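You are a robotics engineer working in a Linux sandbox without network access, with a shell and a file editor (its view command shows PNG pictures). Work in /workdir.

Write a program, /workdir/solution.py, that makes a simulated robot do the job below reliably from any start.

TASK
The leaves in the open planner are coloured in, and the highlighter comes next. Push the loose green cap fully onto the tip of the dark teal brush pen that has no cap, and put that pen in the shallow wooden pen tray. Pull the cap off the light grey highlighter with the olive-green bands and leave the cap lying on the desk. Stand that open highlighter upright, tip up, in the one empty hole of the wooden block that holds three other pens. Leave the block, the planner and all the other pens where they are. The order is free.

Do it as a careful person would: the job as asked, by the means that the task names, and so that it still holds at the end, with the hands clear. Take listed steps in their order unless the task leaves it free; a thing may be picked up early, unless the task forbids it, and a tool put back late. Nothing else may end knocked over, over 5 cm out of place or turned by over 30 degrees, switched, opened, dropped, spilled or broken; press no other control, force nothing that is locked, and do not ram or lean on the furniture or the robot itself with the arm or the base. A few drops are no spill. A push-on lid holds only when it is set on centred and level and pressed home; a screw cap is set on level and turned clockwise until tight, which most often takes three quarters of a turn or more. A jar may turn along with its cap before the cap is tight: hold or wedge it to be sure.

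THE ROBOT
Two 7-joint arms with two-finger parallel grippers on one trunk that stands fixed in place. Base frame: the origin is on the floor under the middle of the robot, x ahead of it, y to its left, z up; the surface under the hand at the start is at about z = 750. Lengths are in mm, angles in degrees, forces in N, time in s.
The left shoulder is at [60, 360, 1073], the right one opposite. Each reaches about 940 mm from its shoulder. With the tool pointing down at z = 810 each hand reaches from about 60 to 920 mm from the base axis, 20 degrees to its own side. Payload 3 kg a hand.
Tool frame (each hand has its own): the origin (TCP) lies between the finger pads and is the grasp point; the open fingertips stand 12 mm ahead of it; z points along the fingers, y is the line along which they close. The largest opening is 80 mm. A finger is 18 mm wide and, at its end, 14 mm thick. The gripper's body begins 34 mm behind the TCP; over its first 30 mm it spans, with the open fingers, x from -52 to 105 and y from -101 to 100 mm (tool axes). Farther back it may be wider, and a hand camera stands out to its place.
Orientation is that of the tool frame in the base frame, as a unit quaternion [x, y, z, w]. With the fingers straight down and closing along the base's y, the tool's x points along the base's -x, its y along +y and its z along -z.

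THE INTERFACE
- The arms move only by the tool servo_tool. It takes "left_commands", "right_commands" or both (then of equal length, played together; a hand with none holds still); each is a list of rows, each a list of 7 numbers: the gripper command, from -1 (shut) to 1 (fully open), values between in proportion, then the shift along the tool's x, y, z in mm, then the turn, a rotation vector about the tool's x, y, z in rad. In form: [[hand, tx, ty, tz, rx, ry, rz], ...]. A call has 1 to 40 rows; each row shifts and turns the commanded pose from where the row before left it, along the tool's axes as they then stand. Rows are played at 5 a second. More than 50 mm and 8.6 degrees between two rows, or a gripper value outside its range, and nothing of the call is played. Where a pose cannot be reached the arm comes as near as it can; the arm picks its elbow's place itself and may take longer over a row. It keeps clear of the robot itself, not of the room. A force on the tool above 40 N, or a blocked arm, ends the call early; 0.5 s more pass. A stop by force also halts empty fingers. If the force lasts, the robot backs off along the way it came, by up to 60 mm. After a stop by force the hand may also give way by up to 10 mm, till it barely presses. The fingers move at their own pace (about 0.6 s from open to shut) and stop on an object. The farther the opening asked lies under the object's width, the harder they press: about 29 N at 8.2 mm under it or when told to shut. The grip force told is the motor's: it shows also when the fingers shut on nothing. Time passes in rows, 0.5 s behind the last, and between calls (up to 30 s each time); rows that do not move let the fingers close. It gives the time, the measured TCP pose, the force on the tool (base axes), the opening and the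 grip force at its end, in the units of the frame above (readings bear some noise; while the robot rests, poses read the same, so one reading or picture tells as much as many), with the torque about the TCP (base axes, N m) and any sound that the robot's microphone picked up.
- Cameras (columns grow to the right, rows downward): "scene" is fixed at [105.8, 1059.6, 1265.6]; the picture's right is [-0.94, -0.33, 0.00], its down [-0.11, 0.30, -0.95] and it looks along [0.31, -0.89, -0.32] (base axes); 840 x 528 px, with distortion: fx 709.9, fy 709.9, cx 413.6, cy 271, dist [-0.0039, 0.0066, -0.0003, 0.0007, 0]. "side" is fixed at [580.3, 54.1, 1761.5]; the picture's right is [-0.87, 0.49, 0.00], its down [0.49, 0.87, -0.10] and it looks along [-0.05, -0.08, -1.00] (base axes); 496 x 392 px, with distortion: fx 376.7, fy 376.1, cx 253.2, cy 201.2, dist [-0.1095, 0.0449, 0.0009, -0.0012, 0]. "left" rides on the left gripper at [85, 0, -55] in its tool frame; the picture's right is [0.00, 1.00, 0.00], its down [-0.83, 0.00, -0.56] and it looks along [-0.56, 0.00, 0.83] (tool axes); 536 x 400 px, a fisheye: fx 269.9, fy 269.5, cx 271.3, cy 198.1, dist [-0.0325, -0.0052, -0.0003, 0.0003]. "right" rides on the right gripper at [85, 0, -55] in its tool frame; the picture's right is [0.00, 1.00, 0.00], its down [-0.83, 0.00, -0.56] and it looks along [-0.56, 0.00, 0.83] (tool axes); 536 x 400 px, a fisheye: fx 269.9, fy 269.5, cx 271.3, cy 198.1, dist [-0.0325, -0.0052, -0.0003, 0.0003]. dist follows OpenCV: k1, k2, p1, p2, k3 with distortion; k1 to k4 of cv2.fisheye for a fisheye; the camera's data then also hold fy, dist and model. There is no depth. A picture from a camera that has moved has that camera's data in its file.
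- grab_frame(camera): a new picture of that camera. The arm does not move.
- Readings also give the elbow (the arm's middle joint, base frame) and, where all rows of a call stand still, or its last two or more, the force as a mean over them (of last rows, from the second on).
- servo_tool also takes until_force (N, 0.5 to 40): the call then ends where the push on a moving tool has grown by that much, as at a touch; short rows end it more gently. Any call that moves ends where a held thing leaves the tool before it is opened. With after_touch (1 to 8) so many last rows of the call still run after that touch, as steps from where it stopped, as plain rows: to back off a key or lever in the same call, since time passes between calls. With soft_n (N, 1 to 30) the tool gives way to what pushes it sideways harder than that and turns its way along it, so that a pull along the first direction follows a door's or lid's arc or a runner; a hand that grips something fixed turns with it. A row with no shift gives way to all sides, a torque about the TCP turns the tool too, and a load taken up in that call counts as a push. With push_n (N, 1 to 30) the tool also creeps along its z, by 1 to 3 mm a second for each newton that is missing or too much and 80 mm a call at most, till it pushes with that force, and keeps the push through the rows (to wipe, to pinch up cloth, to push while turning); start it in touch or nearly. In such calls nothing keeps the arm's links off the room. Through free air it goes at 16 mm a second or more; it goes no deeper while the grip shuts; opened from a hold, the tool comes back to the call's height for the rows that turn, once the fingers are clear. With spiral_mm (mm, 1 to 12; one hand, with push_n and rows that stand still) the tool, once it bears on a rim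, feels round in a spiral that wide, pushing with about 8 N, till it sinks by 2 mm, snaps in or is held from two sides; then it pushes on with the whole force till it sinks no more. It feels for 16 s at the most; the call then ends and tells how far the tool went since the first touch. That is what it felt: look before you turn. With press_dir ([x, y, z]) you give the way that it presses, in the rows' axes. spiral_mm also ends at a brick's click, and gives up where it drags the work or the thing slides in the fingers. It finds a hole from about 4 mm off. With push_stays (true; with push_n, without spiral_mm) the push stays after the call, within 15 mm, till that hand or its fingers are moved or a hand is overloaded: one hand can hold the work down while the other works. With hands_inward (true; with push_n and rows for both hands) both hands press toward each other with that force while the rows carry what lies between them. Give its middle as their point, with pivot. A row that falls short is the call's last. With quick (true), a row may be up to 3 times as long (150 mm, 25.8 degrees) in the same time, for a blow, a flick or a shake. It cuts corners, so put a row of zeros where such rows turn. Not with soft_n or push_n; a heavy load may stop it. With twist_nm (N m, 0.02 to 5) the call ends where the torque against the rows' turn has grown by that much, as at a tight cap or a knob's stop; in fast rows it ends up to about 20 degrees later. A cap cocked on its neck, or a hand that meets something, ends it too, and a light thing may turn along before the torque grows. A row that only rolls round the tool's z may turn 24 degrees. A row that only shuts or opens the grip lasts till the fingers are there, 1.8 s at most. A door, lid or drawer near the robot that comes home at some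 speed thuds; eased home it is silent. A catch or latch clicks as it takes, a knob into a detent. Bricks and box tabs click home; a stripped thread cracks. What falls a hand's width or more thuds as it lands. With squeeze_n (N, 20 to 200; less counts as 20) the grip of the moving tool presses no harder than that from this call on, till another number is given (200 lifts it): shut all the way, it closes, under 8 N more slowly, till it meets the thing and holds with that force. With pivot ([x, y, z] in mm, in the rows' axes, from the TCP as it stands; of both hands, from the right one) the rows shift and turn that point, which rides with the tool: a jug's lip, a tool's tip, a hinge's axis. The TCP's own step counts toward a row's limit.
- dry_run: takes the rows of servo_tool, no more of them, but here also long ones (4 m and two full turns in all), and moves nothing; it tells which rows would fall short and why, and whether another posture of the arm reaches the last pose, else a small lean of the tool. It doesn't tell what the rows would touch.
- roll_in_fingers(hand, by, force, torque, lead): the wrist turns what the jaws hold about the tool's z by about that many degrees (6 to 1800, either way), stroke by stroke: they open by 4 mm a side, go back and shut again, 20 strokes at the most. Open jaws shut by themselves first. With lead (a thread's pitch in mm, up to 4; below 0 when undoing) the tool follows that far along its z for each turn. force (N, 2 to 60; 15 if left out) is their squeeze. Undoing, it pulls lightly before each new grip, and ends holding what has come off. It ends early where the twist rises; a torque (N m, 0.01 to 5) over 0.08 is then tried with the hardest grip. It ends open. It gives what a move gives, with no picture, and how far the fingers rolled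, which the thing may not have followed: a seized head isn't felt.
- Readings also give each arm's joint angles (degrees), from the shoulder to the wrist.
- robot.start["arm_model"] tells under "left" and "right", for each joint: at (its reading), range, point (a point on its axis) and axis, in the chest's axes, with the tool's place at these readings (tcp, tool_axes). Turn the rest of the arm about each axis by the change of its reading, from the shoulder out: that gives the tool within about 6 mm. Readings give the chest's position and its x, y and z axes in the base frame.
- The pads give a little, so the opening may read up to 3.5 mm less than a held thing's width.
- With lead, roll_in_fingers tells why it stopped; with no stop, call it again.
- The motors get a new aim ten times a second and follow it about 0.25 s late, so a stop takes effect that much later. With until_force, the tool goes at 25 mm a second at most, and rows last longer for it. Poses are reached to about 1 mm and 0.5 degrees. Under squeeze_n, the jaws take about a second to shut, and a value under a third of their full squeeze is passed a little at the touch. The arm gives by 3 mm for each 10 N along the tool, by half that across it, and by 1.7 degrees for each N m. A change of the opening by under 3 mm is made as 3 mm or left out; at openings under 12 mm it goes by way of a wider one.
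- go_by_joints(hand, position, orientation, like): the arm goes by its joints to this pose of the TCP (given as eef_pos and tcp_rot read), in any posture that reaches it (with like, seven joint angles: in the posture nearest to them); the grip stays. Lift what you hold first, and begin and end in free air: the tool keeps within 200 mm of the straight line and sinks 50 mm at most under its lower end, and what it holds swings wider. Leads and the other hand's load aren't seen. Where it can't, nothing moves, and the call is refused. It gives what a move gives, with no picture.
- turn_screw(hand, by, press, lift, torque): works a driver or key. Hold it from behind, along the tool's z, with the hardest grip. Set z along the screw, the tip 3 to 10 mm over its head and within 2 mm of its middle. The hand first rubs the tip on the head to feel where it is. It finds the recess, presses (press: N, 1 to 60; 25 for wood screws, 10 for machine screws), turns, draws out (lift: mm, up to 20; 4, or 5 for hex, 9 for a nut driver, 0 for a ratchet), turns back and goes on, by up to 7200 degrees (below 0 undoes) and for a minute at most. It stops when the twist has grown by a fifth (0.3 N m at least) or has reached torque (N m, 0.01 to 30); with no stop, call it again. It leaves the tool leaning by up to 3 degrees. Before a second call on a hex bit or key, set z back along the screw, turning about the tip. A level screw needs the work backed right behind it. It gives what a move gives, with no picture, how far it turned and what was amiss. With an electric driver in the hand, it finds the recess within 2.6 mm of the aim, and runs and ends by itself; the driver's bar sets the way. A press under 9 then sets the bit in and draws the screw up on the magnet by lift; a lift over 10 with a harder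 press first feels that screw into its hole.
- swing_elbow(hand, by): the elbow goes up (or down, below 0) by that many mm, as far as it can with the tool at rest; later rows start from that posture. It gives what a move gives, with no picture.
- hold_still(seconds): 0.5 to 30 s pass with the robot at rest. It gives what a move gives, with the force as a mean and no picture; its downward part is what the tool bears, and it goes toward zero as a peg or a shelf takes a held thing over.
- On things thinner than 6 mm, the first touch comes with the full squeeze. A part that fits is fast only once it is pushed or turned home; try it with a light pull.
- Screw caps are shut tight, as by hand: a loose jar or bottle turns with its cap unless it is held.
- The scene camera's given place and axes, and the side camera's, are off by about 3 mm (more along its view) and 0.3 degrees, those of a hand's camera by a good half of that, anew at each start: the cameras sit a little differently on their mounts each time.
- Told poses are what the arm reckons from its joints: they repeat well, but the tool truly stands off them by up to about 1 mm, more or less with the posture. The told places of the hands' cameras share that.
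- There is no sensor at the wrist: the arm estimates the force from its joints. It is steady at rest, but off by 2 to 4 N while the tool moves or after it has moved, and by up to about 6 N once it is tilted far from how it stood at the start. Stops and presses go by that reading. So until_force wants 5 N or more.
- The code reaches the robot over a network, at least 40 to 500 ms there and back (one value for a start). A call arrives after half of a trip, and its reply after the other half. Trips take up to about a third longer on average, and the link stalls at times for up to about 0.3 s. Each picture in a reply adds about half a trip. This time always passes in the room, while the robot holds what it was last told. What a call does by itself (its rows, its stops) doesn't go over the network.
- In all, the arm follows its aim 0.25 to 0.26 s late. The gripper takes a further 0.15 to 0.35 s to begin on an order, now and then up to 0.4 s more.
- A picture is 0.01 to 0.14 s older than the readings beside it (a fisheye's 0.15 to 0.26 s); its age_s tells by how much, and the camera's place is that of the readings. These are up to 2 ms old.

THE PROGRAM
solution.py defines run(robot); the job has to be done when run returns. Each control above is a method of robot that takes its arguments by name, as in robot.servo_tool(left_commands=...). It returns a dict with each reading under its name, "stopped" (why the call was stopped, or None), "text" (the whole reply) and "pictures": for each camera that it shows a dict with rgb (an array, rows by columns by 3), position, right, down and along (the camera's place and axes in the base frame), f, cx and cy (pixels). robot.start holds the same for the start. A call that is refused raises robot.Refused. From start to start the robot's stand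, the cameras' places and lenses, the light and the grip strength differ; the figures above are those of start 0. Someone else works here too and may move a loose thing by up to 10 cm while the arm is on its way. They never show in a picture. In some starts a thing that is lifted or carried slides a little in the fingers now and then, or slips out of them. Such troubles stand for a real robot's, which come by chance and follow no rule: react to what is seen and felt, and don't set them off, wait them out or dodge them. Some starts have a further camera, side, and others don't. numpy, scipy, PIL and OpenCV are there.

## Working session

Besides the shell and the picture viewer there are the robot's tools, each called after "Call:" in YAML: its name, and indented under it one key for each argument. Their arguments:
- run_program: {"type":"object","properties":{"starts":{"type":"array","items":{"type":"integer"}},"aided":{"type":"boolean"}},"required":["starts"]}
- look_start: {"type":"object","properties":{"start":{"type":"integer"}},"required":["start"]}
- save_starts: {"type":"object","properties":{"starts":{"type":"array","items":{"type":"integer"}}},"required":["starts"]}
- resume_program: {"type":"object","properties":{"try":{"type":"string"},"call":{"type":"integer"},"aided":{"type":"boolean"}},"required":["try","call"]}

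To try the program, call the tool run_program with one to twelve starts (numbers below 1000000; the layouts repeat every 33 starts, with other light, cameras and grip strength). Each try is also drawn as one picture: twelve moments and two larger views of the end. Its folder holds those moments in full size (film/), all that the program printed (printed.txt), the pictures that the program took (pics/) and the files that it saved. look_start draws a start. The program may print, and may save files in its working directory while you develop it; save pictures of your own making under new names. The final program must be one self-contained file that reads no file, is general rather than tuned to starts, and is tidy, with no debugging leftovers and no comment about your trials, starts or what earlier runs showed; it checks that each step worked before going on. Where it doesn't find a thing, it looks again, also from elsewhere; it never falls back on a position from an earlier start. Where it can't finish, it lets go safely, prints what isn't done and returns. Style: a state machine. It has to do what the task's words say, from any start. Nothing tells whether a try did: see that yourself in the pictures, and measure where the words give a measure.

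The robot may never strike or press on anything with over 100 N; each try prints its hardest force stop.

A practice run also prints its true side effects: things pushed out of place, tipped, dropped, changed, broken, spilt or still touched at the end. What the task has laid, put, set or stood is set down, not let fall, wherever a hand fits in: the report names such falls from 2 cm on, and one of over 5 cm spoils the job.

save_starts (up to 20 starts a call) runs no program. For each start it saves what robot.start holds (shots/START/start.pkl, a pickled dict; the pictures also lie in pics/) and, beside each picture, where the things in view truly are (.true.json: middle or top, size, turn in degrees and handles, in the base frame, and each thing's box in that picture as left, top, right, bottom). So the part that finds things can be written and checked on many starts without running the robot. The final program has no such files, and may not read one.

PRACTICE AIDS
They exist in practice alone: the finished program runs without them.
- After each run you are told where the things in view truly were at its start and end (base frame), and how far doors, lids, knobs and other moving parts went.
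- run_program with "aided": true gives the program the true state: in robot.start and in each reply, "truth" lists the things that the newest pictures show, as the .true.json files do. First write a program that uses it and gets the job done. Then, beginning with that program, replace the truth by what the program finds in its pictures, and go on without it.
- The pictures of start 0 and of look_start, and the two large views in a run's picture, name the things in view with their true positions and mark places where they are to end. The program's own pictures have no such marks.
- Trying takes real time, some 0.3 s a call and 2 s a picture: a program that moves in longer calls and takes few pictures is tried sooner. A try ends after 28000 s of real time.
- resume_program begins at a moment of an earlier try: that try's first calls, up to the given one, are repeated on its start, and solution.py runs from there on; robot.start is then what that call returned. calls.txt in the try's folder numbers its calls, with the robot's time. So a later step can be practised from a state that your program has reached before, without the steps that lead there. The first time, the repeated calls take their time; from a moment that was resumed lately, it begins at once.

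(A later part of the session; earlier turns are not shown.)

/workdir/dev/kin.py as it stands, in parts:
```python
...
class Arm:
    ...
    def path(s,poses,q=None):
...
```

```bash
cd /workdir; cat > dev/lib1.py <<'E'
import numpy as np, cv2, json, pickle
from scipy.spatial.transform import Rotation as Rot
UP=np.array([0,0,1.])
DOWN=np.diag([1.,-1,-1])
SH={'left':np.array([60,360.]),'right':np.array([60,-360.])}
def unit(v):
    v=np.asarray(v,float); return v/np.linalg.norm(v)
def att(h,pitch=0,lean=0):
    return Rot.from_euler('ZXY',[h,lean,-pitch],degrees=True).as_matrix()@DOWN
def angles(hand,p,R):
    h,l,q=Rot.from_matrix(R@DOWN).as_euler('ZXY',degrees=True)
    d=p[:2]-SH[hand]; mid=np.degrees(np.arctan2(d[1],d[0]))+(135 if hand=='left' else 225)
    if q<-45: mid=270 if hand=='left' else 90
    return np.array([mid+(h-mid+180)%360-180,-q,l])
class Rig:
    def __init__(s,robot):
        s.r=robot; s.last=robot.start; s.grip={h:robot.start[h+'_opening']/40-1 if robot.start[h+'_finger_force']<5 else -1 for h in('left','right')}; s.truth={}; s.note(robot.start); s.n=0
    def note(s,rep):
        if 'left_eef_pos' in rep: s.last=rep
        tr=rep.get('truth') or []
        if isinstance(tr,dict): tr=tr['things']
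        for t in tr: s.truth[t['name']]=t
        for l in rep.get('text','').split('\n'):
            if l.startswith('heard'): print('   ',l)
        return rep
    def pose(s,h):
        return np.array(s.last[h+'_eef_pos'],float),Rot.from_quat(s.last[h+'_tcp_rot']).as_matrix()
    def rows(s,h,p,R,n):
        p0,R0=s.pose(h); a0=angles(h,p0,R0); a1=angles(h,p,R); out=[]; Rk=R0
        for k in range(1,n+1):
            Rn=att(*(a0+(a1-a0)*k/n))
            out.append([s.grip[h],*(Rk.T@(p-p0)/n),*Rot.from_matrix(Rk.T@Rn).as_rotvec()]); Rk=Rn
        return [[float(x) for x in r] for r in out]
    def move(s,step=35,deg=7.5,still=0,**kw):
        T={h:kw.pop(h) for h in('left','right') if h in kw}
        T={h:(np.array(p,float),R) for h,(p,R) in T.items()}
        n=1
        for h,(p,R) in T.items():
            p0,R0=s.pose(h); n=max(n,int(np.ceil(np.linalg.norm(p-p0)/step)),int(np.ceil(np.linalg.norm(angles(h,p,R)-angles(h,p0,R0))/deg)))
        rows={h:s.rows(h,p,R,n)+[[s.grip[h],0,0,0,0,0,0]]*still for h,(p,R) in T.items()}
        for k in range(0,n+still,40):
            rep=s.note(s.r.servo_tool(**{h+'_commands':r[k:k+40] for h,r in rows.items()},**kw))
            if rep['stopped']: print('STOP',rep['stopped'][:50]); break
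        for h,(p,R) in T.items():
            p0,R0=s.pose(h); print(' mv',rep['time_s'],h[0],np.round(p),'err',np.round(p0-p,1),round(np.degrees(Rot.from_matrix(R0.T@R).magnitude()),1),'F',rep[h+'_force'],'o',rep[h+'_opening'],'q',np.round(rep[h+'_joint angles']).astype(int))
        return rep
    def shift(s,h,d,**kw):
        p,R=s.pose(h); return s.move(**{h:(p+d,R)},**kw)
    def jaws(s,h,mm,n=5,**kw):
        s.grip[h]=float(np.clip(mm/40-1,-1,1))
        rep=s.note(s.r.servo_tool(**{h+'_commands':[[s.grip[h],0,0,0,0,0,0]]*n},**kw))
        print(' jaws',h,mm,rep[h+'_opening'],rep[h+'_finger_force'],rep[h+'_force'],rep['stopped'])
        return rep
    def snap(s,cam,name):
        rep=s.note(s.r.grab_frame(camera=cam))
        pickle.dump(dict(pic=rep['pictures'][cam],cam=cam,truth=rep.get('truth'),state={k:v for k,v in s.last.items() if k not in('pictures','truth')}),open(name+'.pkl','wb'))
        return rep['pictures'][cam]
def axis_of(t,near):
    a=np.radians(t['yaw']+90); e=np.radians(90-t['tilt']); v=np.array([np.cos(a)*np.cos(e),np.sin(a)*np.cos(e),np.sin(e)])
    return v*np.sign(v@near)
def show(g,*names):
    for n in names:
        t=g.truth.get(n); print('   TRUTH',n,t and (t.get('centre'),t.get('yaw'),t.get('tilt')))
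def hd(v): return np.degrees(np.arctan2(v[1],v[0]))
def hv(a): return np.array([np.cos(np.radians(a)),np.sin(np.radians(a)),0])
E
cat > dev/ex5.py <<'E'
def pick(g,h,name,near,s,tag,slope=0,opening=24):
    t=g.truth[name]; c=np.array(t['centre'],float); a=hv(t['yaw']+90); a*=np.sign(a@hv(near)); az=hd(a)
    g.grip[h]=1
    g.move(**{h:(c+[0,0,190]-a*40,att(az))}); g.snap(h,tag+'_far')
    t=g.truth[name]; c2=np.array(t['centre'],float)
    if np.linalg.norm(c2-c)>2: print('MOVED',name,c,c2,t['yaw'])
    c=c2; a=hv(t['yaw']+90); a*=np.sign(a@hv(near)); az=hd(a)
    g.move(**{h:(c+[0,0,75]-a*15,att(az))}); g.snap(h,tag+'_near')
    t=g.truth[name]; c2=np.array(t['centre'],float)
    if np.linalg.norm(c2-c)>2: print('MOVED',name,c,c2,t['yaw'])
    c=c2; a=hv(t['yaw']+90); a*=np.sign(a@hv(near)); az=hd(a)
    R=att(az,slope); p=c+R[:,0]*s; z=R[:,2]
    g.grip[h]=opening/40-1
    g.move(**{h:(p-z*30,R)},still=1); g.snap(h,tag+'_hover')
    g.move(**{h:(p-z*12,R)},step=10)
    rep=g.move(**{h:(p-z*1,R)},step=1,until_force=5)
    if rep['stopped']: g.shift(h,-z*0.3)
    g.jaws(h,0,n=6)
    p1,R1=g.pose(h); inhand=R1.T@(c-p1); print('in hand',np.round(inhand,1))
    g.shift(h,UP*40,step=10); g.snap(h,tag+'_held'); show(g,name)
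    return inhand
def run(robot):
    g=Rig(robot)
    for rows in ([[1,0,0,30,0,0,0]],[[1,-300,0,0,0,0,0],[1,-300,0,0,0,0,0],[1,0,0,0,0,0,2.5]]):
        r=robot.dry_run(right_commands=rows); print('DRY',{k:v for k,v in r.items() if k!='pictures'})
    g.move(left=([560,170,1020],att(180)),right=([600,-180,1020],att(180)))
    g.snap('left','ovL');g.snap('right','ovR');g.snap('scene','ovS')
    off=np.array(g.truth['pen tray']['centre'])-[500,-150,0]; off[2]=0
    spot=np.array([655,-150,750])+off
    g.move(left=([520,330,1000],att(180)))
    ip=pick(g,'right','sage brush pen',103,35,'pen',slope=8)
    g.move(right=([620,-300,960],att(90)))
    ic=pick(g,'left','sage pen cap',61,5,'cap')
    g.shift('left',UP*150)
    g.move(left=([580,280,1000],att(270)))
    g.move(left=([580,250,1010],att(270,90)),right=([620,-300,940],att(90,90)))
    RR=att(90,90);RL=att(270,90)
    # rear end at spot
    rear=ip+[-89.5,0,0]; P=spot-RR@rear
    g.move(right=(P+UP*10,RR)); g.snap('right','penup');show(g,'sage brush pen')
    g.move(right=(P-UP*4,RR),step=1,until_force=5)
    pr,Rr=g.pose('right'); tip=pr+Rr@(ip+[89.5,0,0]); print('tip',tip)
    mouth=ic+[-24,0,0]; Q=tip-RL@mouth
    g.move(left=(Q+[0,70,50],RL)); g.snap('left','j0L');g.snap('right','j0R')
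    g.move(left=(Q+[0,0,16],RL),step=20);g.move(left=(Q+[0,0,16],RL)); g.snap('left','j1L');g.snap('right','j1R');show(g,'sage brush pen','sage pen cap')
    d=np.array(g.truth['sage brush pen']['centre'])-g.truth['sage pen cap']['centre'];d[2]=0; print('truth off',d)
    g.move(left=(Q+[0,0,3],RL),step=20); g.snap('left','j2L');g.snap('right','j2R');show(g,'sage brush pen','sage pen cap')
    g.move(left=(Q+[0,0,-42],RL),step=1.5,until_force=5); g.snap('right','j3R');show(g,'sage brush pen','sage pen cap')
    g.jaws('left',26); g.shift('left',UP*40,step=15); g.jaws('left',0); g.shift('left',RL[:,2]*(ic[2]-1))
    g.snap('right','j4R');g.snap('left','j4L');show(g,'sage brush pen','sage pen cap')
    g.shift('left',-UP*20,step=1,until_force=5)
    for k in range(8):
        rep=g.shift('left',-UP*0.8,still=2)
        if rep['left_force'][2]>24 or rep['stopped']: break
    g.shift('left',UP*20,step=10); g.snap('right','j5R');show(g,'sage brush pen','sage pen cap')
    g.move(left=(Q+[0,120,50],RL)); g.move(left=([580,250,1010],RL),right=([620,-300,940],RR))
    g.grip['left']=1
    g.move(left=([580,280,1000],att(270)),right=([620,-300,960],att(90)))
    T=np.array(g.truth['pen tray']['centre'],float); T[2]=755
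    lane=T+[0,-72,6]; R=att(180); cen=ip+[5,0,0]
    g.move(right=(lane+[60,0,200],R)); g.snap('right','tray1')
    g.move(right=(lane-R@cen+UP*90,R)); g.snap('right','tray2')
    g.move(right=(lane-R@cen+UP*16,R),step=20)
    g.move(right=(lane-R@cen-UP*4,R),step=1,until_force=5)
    g.jaws('right',22); g.shift('right',UP*40,step=15); g.grip['right']=1; g.move(right=(lane+[60,0,170],R)); g.snap('right','tray3');show(g,'sage brush pen','sage pen cap')
    g.move(right=([620,-300,960],att(90)))
    ih=pick(g,'left','olive highlighter',180,18,'hl')
    g.shift('left',UP*190)
    g.move(left=([580,280,1000],att(270)))
    g.grip['right']=-0.25
    g.move(left=([580,250,1010],RL),right=([620,-300,940],RR))
    J=spot+UP*125
    g.move(left=(J+UP*130,RL));g.move(left=(J,RL))
    C=J+RL@(ih+[56,0,0]); P=C-RR[:,2]*4
    g.move(right=(P-RR[:,2]*50,RR)); g.snap('left','u0L');g.snap('right','u0R');show(g,'olive highlighter','olive highlighter cap')
    g.move(right=(P,RR),step=15); g.jaws('right',0,n=6)
    g.shift('right',UP*14,step=1.5); g.shift('right',UP*26,step=8); g.snap('left','u1L');g.snap('right','u1R');show(g,'olive highlighter','olive highlighter cap')
    g.move(right=([620,-300,960],RR),left=(J+UP*140,RL))
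    H=np.array(g.truth["marker stand's hole"]['top'],float)
    g.move(left=([H[0],H[1]+90,1020],RL),right=([620,-300,960],att(90)))
    R=att(180)
    g.move(right=(spot+UP*100,R)); g.snap('right','lay0')
    g.move(right=(spot+UP*22,R),step=25);g.move(right=(spot+UP*8,R),step=1,until_force=5); g.jaws('right',26); g.shift('right',UP*40,step=15); g.grip['right']=1
    g.move(right=(spot+UP*120,R)); g.snap('right','lay1');show(g,'olive highlighter cap')
    top=np.array([H[0],H[1],808.]); rear=ih+[-62,0,0]; Q=top-RL@rear
    g.move(left=(Q+[35,85,10],RL)); g.snap('left','b0L')
    g.move(left=(Q+[-35,85,10],RL)); g.snap('left','b1L')
    g.move(right=([470,-50,1000],att(205,-30)))
    g.move(right=(top-hv(25)*125+UP*165,att(205,-30)))
    g.move(left=(Q+UP*6,RL),step=20); g.move(left=(Q+UP*6,RL)); g.snap('left','b2L');g.snap('right','b2R');show(g,'olive highlighter')
    g.move(left=(Q-UP*6,RL),step=1,until_force=5)
    g.move(left=(Q-UP*58,RL),step=2,until_force=5); g.snap('right','b3R')
    g.jaws('left',22); g.shift('left',-RL[:,2]*60,step=15); g.grip['left']=1; g.shift('left',UP*80); g.snap('left','b4L');g.snap('right','b4R');show(g,'olive highlighter')
    print(' '*1500)
E
cat dev/lib1.py dev/ex5.py > solution.py; python3 -c "
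import sys;sys.path.insert(0,'dev')
from lib1 import *
print(att(90,90).round(2));print(att(180).round(2));print(att(205,-30).round(2));print(att(103,8).round(2),angles('right',np.array([600,-200,900.]),att(103,8)),angles('left',np.array([600,200,900.]),att(270,90)))"
```

```text
[[ 0.  1.  0.]
 [ 0. -0.  1.]
 [ 1.  0. -0.]]
[[-1.  0.  0.]
 [ 0.  1.  0.]
 [ 0.  0. -1.]]
[[-0.78 -0.42  0.45]
 [-0.37  0.91  0.21]
 [-0.5   0.   -0.87]]
[[-0.22  0.97 -0.03]
 [ 0.96  0.22  0.14]
 [ 0.14  0.   -0.99]] [ 1.03000000e+02  8.00000000e+00 -1.27222187e-14] [270.  90.   0.]
```

Call:
run_program:
  starts: [6,7,8,10]
  aided: true

```text
start 6: the program crashed; ended at 2 s after 6 calls; force stops 0; side effects: none; picture: runs/010_start6/film.png
truly, at the start (base frame, mm): sage brush pen middle [818.0, -104.0, 767.0], turned 13.0 degrees; pen tray top [500.0, -150.0, 755.0], turned -90.0 degrees; olive highlighter middle [468.0, 100.0, 756.0], turned -90.0 degrees; marker stand's hole top [570.0, 256.0, 754.0], turned 90.0 degrees; blush highlighter cap middle [571.0, 230.0, 872.0], turned 180.0 degrees; sepia fineliner cap middle [571.0, 204.0, 872.0], turned 180.0 degrees; black fineliner cap middle [571.0, 178.0, 872.0], turned 180.0 degrees; blush highlighter middle [570.0, 230.0, 816.0], turned 180.0 degrees; sepia fineliner middle [570.0, 204.0, 816.0], turned 180.0 degrees; black fineliner middle [570.0, 178.0, 816.0], turned 180.0 degrees; marker stand middle [570.0, 217.0, 779.0], turned 90.0 degrees; sand pen cap middle [535.0, 330.0, 756.0], turned 90.0 degrees; ochre pen cap middle [535.0, 380.0, 756.0], turned 90.0 degrees; sand brush pen middle [611.0, 330.0, 755.0], turned 90.0 degrees; ochre brush pen middle [611.0, 380.0, 755.0], turned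 90.0 degrees; brick pen cap middle [570.0, -167.0, 761.0], turned -90.0 degrees
truly, at the end (base frame, mm): sage brush pen middle [818.0, -104.0, 767.0], turned 13.0 degrees; pen tray top [500.0, -150.0, 755.0], turned -90.0 degrees; olive highlighter middle [468.0, 100.0, 756.0], turned -90.0 degrees; marker stand's hole top [570.0, 256.0, 754.0], turned 90.0 degrees; black fineliner cap middle [571.0, 178.0, 872.0], turned 180.0 degrees; sepia fineliner cap middle [571.0, 204.0, 872.0], turned 180.0 degrees; blush highlighter cap middle [571.0, 230.0, 872.0], turned 180.0 degrees; black fineliner middle [570.0, 178.0, 816.0], turned 180.0 degrees; sepia fineliner middle [570.0, 204.0, 816.0], turned 180.0 degrees; blush highlighter middle [570.0, 230.0, 816.0], turned 180.0 degrees; marker stand middle [570.0, 217.0, 779.0], turned 90.0 degrees; brick pen cap middle [570.0, -167.0, 761.0], turned -90.0 degrees; mist pen cap middle [572.0, -147.0, 761.0], turned -90.0 degrees; cocoa pen cap middle [571.0, -126.0, 761.0], turned -90.0 degrees; sky pen cap middle [570.0, -106.0, 761.0], turned -90.0 degrees; plum pen cap middle [572.0, -85.0, 761.0], turned -90.0 degrees
me': "marker stand's hole", 'top': [570.0, 256.0, 754.0], 'size': [14.0, 14.0], 'yaw': 90.0}, {'name': 'blush highlighter cap', 'centre': [571.0, 230.0, 872.0], 'size': [14.0, 11.0, 36.0], 'yaw': 180.0, 'tilt': 0, 'foot_top_z': [854.0, 890.0]}, {'name': 'sepia fineliner cap', 'centre': [571.0, 204.0, 872.0], 'size': [14.0, 11.0, 36.0], 'yaw': 180.0, 'tilt': 0, 'foot_top_z': [854.0, 890.0]}, {'name': 'black fineliner cap', 'centre': [571.0, 178.0, 872.0], 'size': [14.0, 11.0, 36.0], 'yaw': 180.0, 'tilt': 0, 'foot_top_z': [854.0, 890.0]}, {'name': 'blush highlighter', 'centre': [570.0, 230.0, 816.0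], 'size': [11.0, 11.0, 124.0], 'yaw': 180.0, 'tilt': 0, 'foot_top_z': [754.0, 878.0]}, {'name': 'sepia fineliner', 'centre': [570.0, 204.0, 816.0], 'size': [11.0, 11.0, 124.0], 'yaw': 180.0, 'tilt': 0, 'foot_top_z': [754.0, 878.0]}, {'name': 'black fineliner', 'centre': [570.0, 178.0, 816.0], 'size': [11.0, 11.0, 124.0], 'yaw': 180.0, 'tilt': 0, 'foot_top_z': [754.0, 878.0]}, {'name': 'marker stand', 'centre': [570.0, 217.0, 779.0], 'size': [112.0, 46.0, 58.0], 'yaw': 90.0, 'tilt': 0, 'foot_top_z': [750.0, 808.0]}, {'name': 'sand pen cap', 'centre': [535.0, 330.0, 756.0], 'size': [14.0, 12.0, 48.0], 'yaw': 90.0, 'tilt': 90, 'foot_top_z': [750.0, 762.0]}, {'name': 'ochre pen cap', 'centre': [535.0, 380.0, 756.0], 'size': [14.0, 12.0, 48.0], 'yaw': 90.0, 'tilt': 90, 'foot_top_z': [750.0, 762.0]}, {'name': 'sand brush pen', 'centre': [611.0, 330.0, 755.0], 'size': [10.0, 10.0, 179.0], 'yaw': 90.0, 'tilt': 90, 'foot_top_z': [750.0, 761.0]}, {'name': 'ochre brush pen', 'centre': [611.0, 380.0, 755.0], 'size': [10.0, 10.0, 179.0], 'yaw': 90.0, 'tilt': 90, 'foot_top_z': [750.0, 761.0]}, {'name': 'brick pen cap', 'centre': [570.0, -167.0, 761.0], 'size': [14.0, 12.0, 48.0], 'yaw': -90.0, 'tilt': 90, 'foot_top_z': [755.0, 767.0]}]}
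 mv 1.7 l [ 560.  170. 1020.] err [-0.5 -0.2  0.5] 0.1 F [-0.2, 0.5, 0.4] o 80.0 q [ 10   1  11 125   0  54  21]
 mv 1.7 r [ 600. -180. 1020.] err [ 0.2  0.6 -0.8] 0.2 F [-1.5, 1.1, 3.2] o 80.0 q [ 10   7   9 118  -1  55  20]
Traceback (most recent call last):
  File "solution.py", line 93, in run
    off=np.array(g.truth['pen tray']['centre'])-[500,-150,0]; off[2]=0
                 ~~~~~~~~~~~~~~~~~~~^^^^^^^^^^
KeyError: 'centre'

start 7: the program crashed; ended at 0 s after 3 calls; force stops 0; side effects: none; picture: runs/010_start7/film.png
truly, at the start (base frame, mm): sage brush pen middle [768.0, -154.0, 767.0], turned 13.0 degrees; pen tray top [450.0, -200.0, 755.0], turned -90.0 degrees; olive highlighter middle [418.0, 50.0, 756.0], turned -90.0 degrees; marker stand's hole top [520.0, 206.0, 754.0], turned 90.0 degrees; blush highlighter cap middle [521.0, 180.0, 872.0], turned 180.0 degrees; sepia fineliner cap middle [521.0, 154.0, 872.0], turned 180.0 degrees; black fineliner cap middle [521.0, 128.0, 872.0], turned 180.0 degrees; blush highlighter middle [520.0, 180.0, 816.0], turned 180.0 degrees; sepia fineliner middle [520.0, 154.0, 816.0], turned 180.0 degrees; sand brush pen middle [561.0, 280.0, 755.0], turned 90.0 degrees; black fineliner middle [520.0, 128.0, 816.0], turned 180.0 degrees; ochre brush pen middle [561.0, 330.0, 755.0], turned 90.0 degrees; marker stand middle [520.0, 167.0, 779.0], turned 90.0 degrees; sand pen cap middle [485.0, 280.0, 756.0], turned 90.0 degrees; ochre pen cap middle [485.0, 330.0, 756.0], turned 90.0 degrees; binder clip lever middle [701.0, 131.0, 765.0], turned to 32.9 degrees (shut 0.0, open 67.0)
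truly, at the end (base frame, mm): sage brush pen middle [768.0, -154.0, 767.0], turned 13.0 degrees; pen tray top [450.0, -200.0, 755.0], turned -90.0 degrees; olive highlighter middle [418.0, 50.0, 756.0], turned -90.0 degrees; marker stand's hole top [520.0, 206.0, 754.0], turned 90.0 degrees; blush highlighter cap middle [521.0, 180.0, 872.0], turned 180.0 degrees; sepia fineliner cap middle [521.0, 154.0, 872.0], turned 180.0 degrees; black fineliner cap middle [521.0, 128.0, 872.0], turned 180.0 degrees; blush highlighter middle [520.0, 180.0, 816.0], turned 180.0 degrees; sepia fineliner middle [520.0, 154.0, 816.0], turned 180.0 degrees; sand brush pen middle [561.0, 280.0, 755.0], turned 90.0 degrees; black fineliner middle [520.0, 128.0, 816.0], turned 180.0 degrees; ochre brush pen middle [561.0, 330.0, 755.0], turned 90.0 degrees; marker stand middle [520.0, 167.0, 779.0], turned 90.0 degrees; sand pen cap middle [485.0, 280.0, 756.0], turned 90.0 degrees; ochre pen cap middle [485.0, 330.0, 756.0], turned 90.0 degrees; binder clip lever middle [701.0, 131.0, 765.0], turned to 32.9 degrees (shut 0.0, open 67.0)
truly, parts that move: binder clip lever turns from 0 (shut) to 67 (open) degrees: 32.9 at the start, 32.9 to 32.9 on the way, 32.9 at the end
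': [14.0, 11.0, 36.0], 'yaw': 180.0, 'tilt': 0, 'foot_top_z': [854.0, 890.0]}, {'name': 'black fineliner cap', 'centre': [521.0, 128.0, 872.0], 'size': [14.0, 11.0, 36.0], 'yaw': 180.0, 'tilt': 0, 'foot_top_z': [854.0, 890.0]}, {'name': 'blush highlighter', 'centre': [520.0, 180.0, 816.0], 'size': [11.0, 11.0, 124.0], 'yaw': 180.0, 'tilt': 0, 'foot_top_z': [754.0, 878.0]}, {'name': 'sepia fineliner', 'centre': [520.0, 154.0, 816.0], 'size': [11.0, 11.0, 124.0], 'yaw': 180.0, 'tilt': 0, 'foot_top_z': [754.0, 878.0]}, {'name': 'sand brush pen', 'centre': [561.0, 280.0, 755.0], 'size': [10.0, 10.0, 179.0], 'yaw': 90.0, 'tilt': 90, 'foot_top_z': [750.0, 761.0]}, {'name': 'black fineliner', 'centre': [520.0, 128.0, 816.0], 'size': [11.0, 11.0, 124.0], 'yaw': 180.0, 'tilt': 0, 'foot_top_z': [754.0, 878.0]}, {'name': 'ochre brush pen', 'centre': [561.0, 330.0, 755.0], 'size': [10.0, 10.0, 179.0], 'yaw': 90.0, 'tilt': 90, 'foot_top_z': [750.0, 761.0]}, {'name': 'marker stand', 'centre': [520.0, 167.0, 779.0], 'size': [112.0, 46.0, 58.0], 'yaw': 90.0, 'tilt': 0, 'foot_top_z': [750.0, 808.0]}, {'name': 'sand pen cap', 'centre': [485.0, 280.0, 756.0], 'size': [14.0, 12.0, 48.0], 'yaw': 90.0, 'tilt': 90, 'foot_top_z': [750.0, 762.0]}, {'name': 'ochre pen cap', 'centre': [485.0, 330.0, 756.0], 'size': [14.0, 12.0, 48.0], 'yaw': 90.0, 'tilt': 90, 'foot_top_z': [750.0, 762.0]}, {'name': 'binder clip lever', 'centre': [701.0, 131.0, 765.0], 'handles': [[694.0, 154.0, 768.0]], 'moves': 'turns', 'axis': [-0.96, -0.29, 0.0], 'pivot': [699.0, 139.0, 758.0], 'now': 32.9, 'shut_open': [0.0, 67.0]}]}
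Traceback (most recent call last):
  File "solution.py", line 91, in run
    g.move(left=([560,170,1020],att(180)),right=([600,-180,1020],att(180)))
    ~~~~~~^^^^^^^^^^^^^^^^^^^^^^^^^^^^^^^^^^^^^^^^^^^^^^^^^^^^^^^^^^^^^^^^^
  File "solution.py", line 42, in move
    rep=s.note(s.r.servo_tool(**{h+'_commands':r[k:k+40] for h,r in rows.items()},**kw))
               ~~~~~~~~~~~~~~^^^^^^^^^^^^^^^^^^^^^^^^^^^^^^^^^^^^^^^^^^^^^^^^^^^^^^^^^^
Refused: 1.005 is not a number from -1 to 1

start 8: the program crashed; ended at 1 s after 3 calls; force stops 0; side effects: none; picture: runs/010_start8/film.png
truly, at the start (base frame, mm): sage brush pen middle [768.0, -104.0, 767.0], turned 13.0 degrees; pen tray top [450.0, -150.0, 755.0], turned -90.0 degrees; olive highlighter middle [418.0, 100.0, 756.0], turned -90.0 degrees; marker stand's hole top [520.0, 256.0, 754.0], turned 90.0 degrees; blush highlighter cap middle [521.0, 230.0, 872.0], turned 180.0 degrees; sepia fineliner cap middle [521.0, 204.0, 872.0], turned 180.0 degrees; black fineliner cap middle [521.0, 178.0, 872.0], turned 180.0 degrees; blush highlighter middle [520.0, 230.0, 816.0], turned 180.0 degrees; sepia fineliner middle [520.0, 204.0, 816.0], turned 180.0 degrees; black fineliner middle [520.0, 178.0, 816.0], turned 180.0 degrees; marker stand middle [520.0, 217.0, 779.0], turned 90.0 degrees; sand pen cap middle [485.0, 330.0, 756.0], turned 90.0 degrees; sand brush pen middle [561.0, 330.0, 755.0], turned 90.0 degrees; ochre pen cap middle [485.0, 380.0, 756.0], turned 90.0 degrees; ochre brush pen middle [561.0, 380.0, 755.0], turned 90.0 degrees; brick pen cap middle [520.0, -167.0, 761.0], turned -90.0 degrees
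truly, at the end (base frame, mm): sage brush pen middle [768.0, -104.0, 767.0], turned 13.0 degrees; pen tray top [450.0, -150.0, 755.0], turned -90.0 degrees; olive highlighter middle [418.0, 100.0, 756.0], turned -90.0 degrees; marker stand's hole top [520.0, 256.0, 754.0], turned 90.0 degrees; blush highlighter cap middle [521.0, 230.0, 872.0], turned 180.0 degrees; sepia fineliner cap middle [521.0, 204.0, 872.0], turned 180.0 degrees; black fineliner cap middle [521.0, 178.0, 872.0], turned 180.0 degrees; blush highlighter middle [520.0, 230.0, 816.0], turned 180.0 degrees; sepia fineliner middle [520.0, 204.0, 816.0], turned 180.0 degrees; black fineliner middle [520.0, 178.0, 816.0], turned 180.0 degrees; marker stand middle [520.0, 217.0, 779.0], turned 90.0 degrees; sand pen cap middle [485.0, 330.0, 756.0], turned 90.0 degrees; sand brush pen middle [561.0, 330.0, 755.0], turned 90.0 degrees; ochre pen cap middle [485.0, 380.0, 756.0], turned 90.0 degrees; ochre brush pen middle [561.0, 380.0, 755.0], turned 90.0 degrees; brick pen cap middle [520.0, -167.0, 761.0], turned -90.0 degrees
, {'name': 'sepia fineliner cap', 'centre': [521.0, 204.0, 872.0], 'size': [14.0, 11.0, 36.0], 'yaw': 180.0, 'tilt': 0, 'foot_top_z': [854.0, 890.0]}, {'name': 'black fineliner cap', 'centre': [521.0, 178.0, 872.0], 'size': [14.0, 11.0, 36.0], 'yaw': 180.0, 'tilt': 0, 'foot_top_z': [854.0, 890.0]}, {'name': 'blush highlighter', 'centre': [520.0, 230.0, 816.0], 'size': [11.0, 11.0, 124.0], 'yaw': 180.0, 'tilt': 0, 'foot_top_z': [754.0, 878.0]}, {'name': 'sepia fineliner', 'centre': [520.0, 204.0, 816.0], 'size': [11.0, 11.0, 124.0], 'yaw': 180.0, 'tilt': 0, 'foot_top_z': [754.0, 878.0]}, {'name': 'black fineliner', 'centre': [520.0, 178.0, 816.0], 'size': [11.0, 11.0, 124.0], 'yaw':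 180.0, 'tilt': 0, 'foot_top_z': [754.0, 878.0]}, {'name': 'marker stand', 'centre': [520.0, 217.0, 779.0], 'size': [112.0, 46.0, 58.0], 'yaw': 90.0, 'tilt': 0, 'foot_top_z': [750.0, 808.0]}, {'name': 'sand pen cap', 'centre': [485.0, 330.0, 756.0], 'size': [14.0, 12.0, 48.0], 'yaw': 90.0, 'tilt': 90, 'foot_top_z': [750.0, 762.0]}, {'name': 'sand brush pen', 'centre': [561.0, 330.0, 755.0], 'size': [10.0, 10.0, 179.0], 'yaw': 90.0, 'tilt': 90, 'foot_top_z': [750.0, 761.0]}, {'name': 'ochre pen cap', 'centre': [485.0, 380.0, 756.0], 'size': [14.0, 12.0, 48.0], 'yaw': 90.0, 'tilt': 90, 'foot_top_z': [750.0, 762.0]}, {'name': 'ochre brush pen', 'centre': [561.0, 380.0, 755.0], 'size': [10.0, 10.0, 179.0], 'yaw': 90.0, 'tilt': 90, 'foot_top_z': [750.0, 761.0]}, {'name': 'brick pen cap', 'centre': [520.0, -167.0, 761.0], 'size': [14.0, 12.0, 48.0], 'yaw': -90.0, 'tilt': 90, 'foot_top_z': [755.0, 767.0]}]}
Traceback (most recent call last):
  File "solution.py", line 91, in run
    g.move(left=([560,170,1020],att(180)),right=([600,-180,1020],att(180)))
    ~~~~~~^^^^^^^^^^^^^^^^^^^^^^^^^^^^^^^^^^^^^^^^^^^^^^^^^^^^^^^^^^^^^^^^^
  File "solution.py", line 42, in move
    rep=s.note(s.r.servo_tool(**{h+'_commands':r[k:k+40] for h,r in rows.items()},**kw))
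               ~~~~~~~~~~~~~~^^^^^^^^^^^^^^^^^^^^^^^^^^^^^^^^^^^^^^^^^^^^^^^^^^^^^^^^^^
Refused: 1.0025 is not a number from -1 to 1

start 10: the program crashed; ended at 4 s after 6 calls; force stops 0; side effects: none; picture: runs/010_start10/film.png
truly, at the start (base frame, mm): sage brush pen middle [768.0, -154.0, 767.0], turned 13.0 degrees; pen tray top [450.0, -200.0, 755.0], turned -90.0 degrees; olive highlighter middle [418.0, 50.0, 756.0], turned -90.0 degrees; marker stand's hole top [520.0, 206.0, 754.0], turned 90.0 degrees; blush highlighter cap middle [521.0, 180.0, 872.0], turned 180.0 degrees; sepia fineliner cap middle [521.0, 154.0, 872.0], turned 180.0 degrees; black fineliner cap middle [521.0, 128.0, 872.0], turned 180.0 degrees; brick brush pen middle [444.0, -217.0, 760.0], turned -90.0 degrees; mist brush pen middle [446.0, -197.0, 760.0], turned -90.0 degrees; brick pen cap middle [520.0, -217.0, 761.0], turned -90.0 degrees; pen tray middle [450.0, -200.0, 758.0], turned -90.0 degrees; cocoa brush pen middle [445.0, -176.0, 760.0], turned -90.0 degrees; mist pen cap middle [522.0, -197.0, 761.0], turned -90.0 degrees; cocoa pen cap middle [521.0, -176.0, 761.0], turned -90.0 degrees; sky brush pen middle [444.0, -156.0, 760.0], turned -90.0 degrees; sky pen cap middle [520.0, -156.0, 761.0], turned -90.0 degrees
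truly, at the end (base frame, mm): sage brush pen middle [768.0, -154.0, 767.0], turned 13.0 degrees; pen tray top [450.0, -200.0, 755.0], turned -90.0 degrees; olive highlighter middle [418.0, 50.0, 756.0], turned -90.0 degrees; marker stand's hole top [520.0, 206.0, 754.0], turned 90.0 degrees; blush highlighter cap middle [521.0, 180.0, 872.0], turned 180.0 degrees; sepia fineliner cap middle [521.0, 154.0, 872.0], turned 180.0 degrees; black fineliner cap middle [521.0, 128.0, 872.0], turned 180.0 degrees; blush highlighter middle [520.0, 180.0, 816.0], turned 180.0 degrees; sepia fineliner middle [520.0, 154.0, 816.0], turned 180.0 degrees; black fineliner middle [520.0, 128.0, 816.0], turned 180.0 degrees; marker stand middle [520.0, 167.0, 779.0], turned 90.0 degrees; cocoa pen cap middle [521.0, -176.0, 761.0], turned -90.0 degrees; mist pen cap middle [522.0, -197.0, 761.0], turned -90.0 degrees; sky pen cap middle [520.0, -156.0, 761.0], turned -90.0 degrees; brick pen cap middle [520.0, -217.0, 761.0], turned -90.0 degrees; plum pen cap middle [522.0, -135.0, 761.0], turned -90.0 degrees
"marker stand's hole", 'top': [520.0, 206.0, 754.0], 'size': [14.0, 14.0], 'yaw': 90.0}, {'name': 'blush highlighter cap', 'centre': [521.0, 180.0, 872.0], 'size': [14.0, 11.0, 36.0], 'yaw': 180.0, 'tilt': 0, 'foot_top_z': [854.0, 890.0]}, {'name': 'sepia fineliner cap', 'centre': [521.0, 154.0, 872.0], 'size': [14.0, 11.0, 36.0], 'yaw': 180.0, 'tilt': 0, 'foot_top_z': [854.0, 890.0]}, {'name': 'black fineliner cap', 'centre': [521.0, 128.0, 872.0], 'size': [14.0, 11.0, 36.0], 'yaw': 180.0, 'tilt': 0, 'foot_top_z': [854.0, 890.0]}, {'name': 'brick brush pen', 'centre': [444.0, -217.0, 760.0], 'size': [10.0, 10.0, 179.0], 'yaw': -90.0, 'tilt': 90, 'foot_top_z': [755.0, 766.0]},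 {'name': 'mist brush pen', 'centre': [446.0, -197.0, 760.0], 'size': [10.0, 10.0, 179.0], 'yaw': -90.0, 'tilt': 90, 'foot_top_z': [755.0, 766.0]}, {'name': 'brick pen cap', 'centre': [520.0, -217.0, 761.0], 'size': [14.0, 12.0, 48.0], 'yaw': -90.0, 'tilt': 90, 'foot_top_z': [755.0, 767.0]}, {'name': 'pen tray', 'centre': [450.0, -200.0, 758.0], 'size': [250.0, 208.0, 16.0], 'yaw': -90.0, 'tilt': 0, 'foot_top_z': [750.0, 766.0]}, {'name': 'cocoa brush pen', 'centre': [445.0, -176.0, 760.0], 'size': [10.0, 10.0, 179.0], 'yaw': -90.0, 'tilt': 90, 'foot_top_z': [755.0, 766.0]}, {'name': 'mist pen cap', 'centre': [522.0, -197.0, 761.0], 'size': [14.0, 12.0, 48.0], 'yaw': -90.0, 'tilt': 90, 'foot_top_z': [755.0, 767.0]}, {'name': 'cocoa pen cap', 'centre': [521.0, -176.0, 761.0], 'size': [14.0, 12.0, 48.0], 'yaw': -90.0, 'tilt': 90, 'foot_top_z': [755.0, 767.0]}, {'name': 'sky brush pen', 'centre': [444.0, -156.0, 760.0], 'size': [10.0, 10.0, 179.0], 'yaw': -90.0, 'tilt': 90, 'foot_top_z': [755.0, 766.0]}, {'name': 'sky pen cap', 'centre': [520.0, -156.0, 761.0], 'size': [14.0, 12.0, 48.0], 'yaw': -90.0, 'tilt': 90, 'foot_top_z': [755.0, 767.0]}]}
 mv 2.2 l [ 560.  170. 1020.] err [ 0.1 -0.1 -0.3] 0.2 F [-0.5, 1.7, 1.0] o 80.0 q [ 13   1   7 125   0  54  21]
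 mv 2.2 r [ 600. -180. 1020.] err [ 0.3  0.5 -0.4] 0.3 F [-0.3, 0.7, -0.5] o 80.0 q [  9   7   9 118  -1  56  19]
Traceback (most recent call last):
  File "solution.py", line 93, in run
    off=np.array(g.truth['pen tray']['centre'])-[500,-150,0]; off[2]=0
                 ~~~~~~~~~~~~~~~~~~~^^^^^^^^^^
KeyError: 'centre'
```

```bash
cd /workdir; python3 - <<'E'
s=open('/workdir/dev/ex5.py').read()
s=s.replace("    spot=np.array([655","    g.truth.setdefault('sage pen cap',dict(centre=np.array([720,49,767.])+off,yaw=151,tilt=90))\n    for n in('olive highlighter cap','sage brush pen','olive highlighter'): print(n,n in g.truth)\n    spot=np.array([655")
s=s.replace("g.move(**{h:(c+[0,0,190]-a*40,att(az))})","g.move(**{h:(np.r_[np.minimum(c[0]-a[0]*40,740),c[1]-a[1]*40,930],att(az))})")
open('/workdir/dev/ex5.py','w').write(s)
E
cat dev/lib1.py dev/ex5.py > solution.py; python3 dev/mock.py solution.py | tail -4 | cut -c1-200
```

```text
 mv 0.0 l [570. 317. 830.] err [0. 0. 0.] 0.0 F [0.0, 0.0, 0.0] o 22.0 q [  4 -16   6 139   2  57   9]
 mv 0.0 l [570. 317. 910.] err [ 0.  0. -0.] 0.0 F [0.0, 0.0, 0.0] o 80.0 q [  4 -16   6 139   2  57   9]
   TRUTH olive highlighter ([468.0, 100.0, 756.0], -90.0, 90)
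                                                                                                                                                                                                        
```

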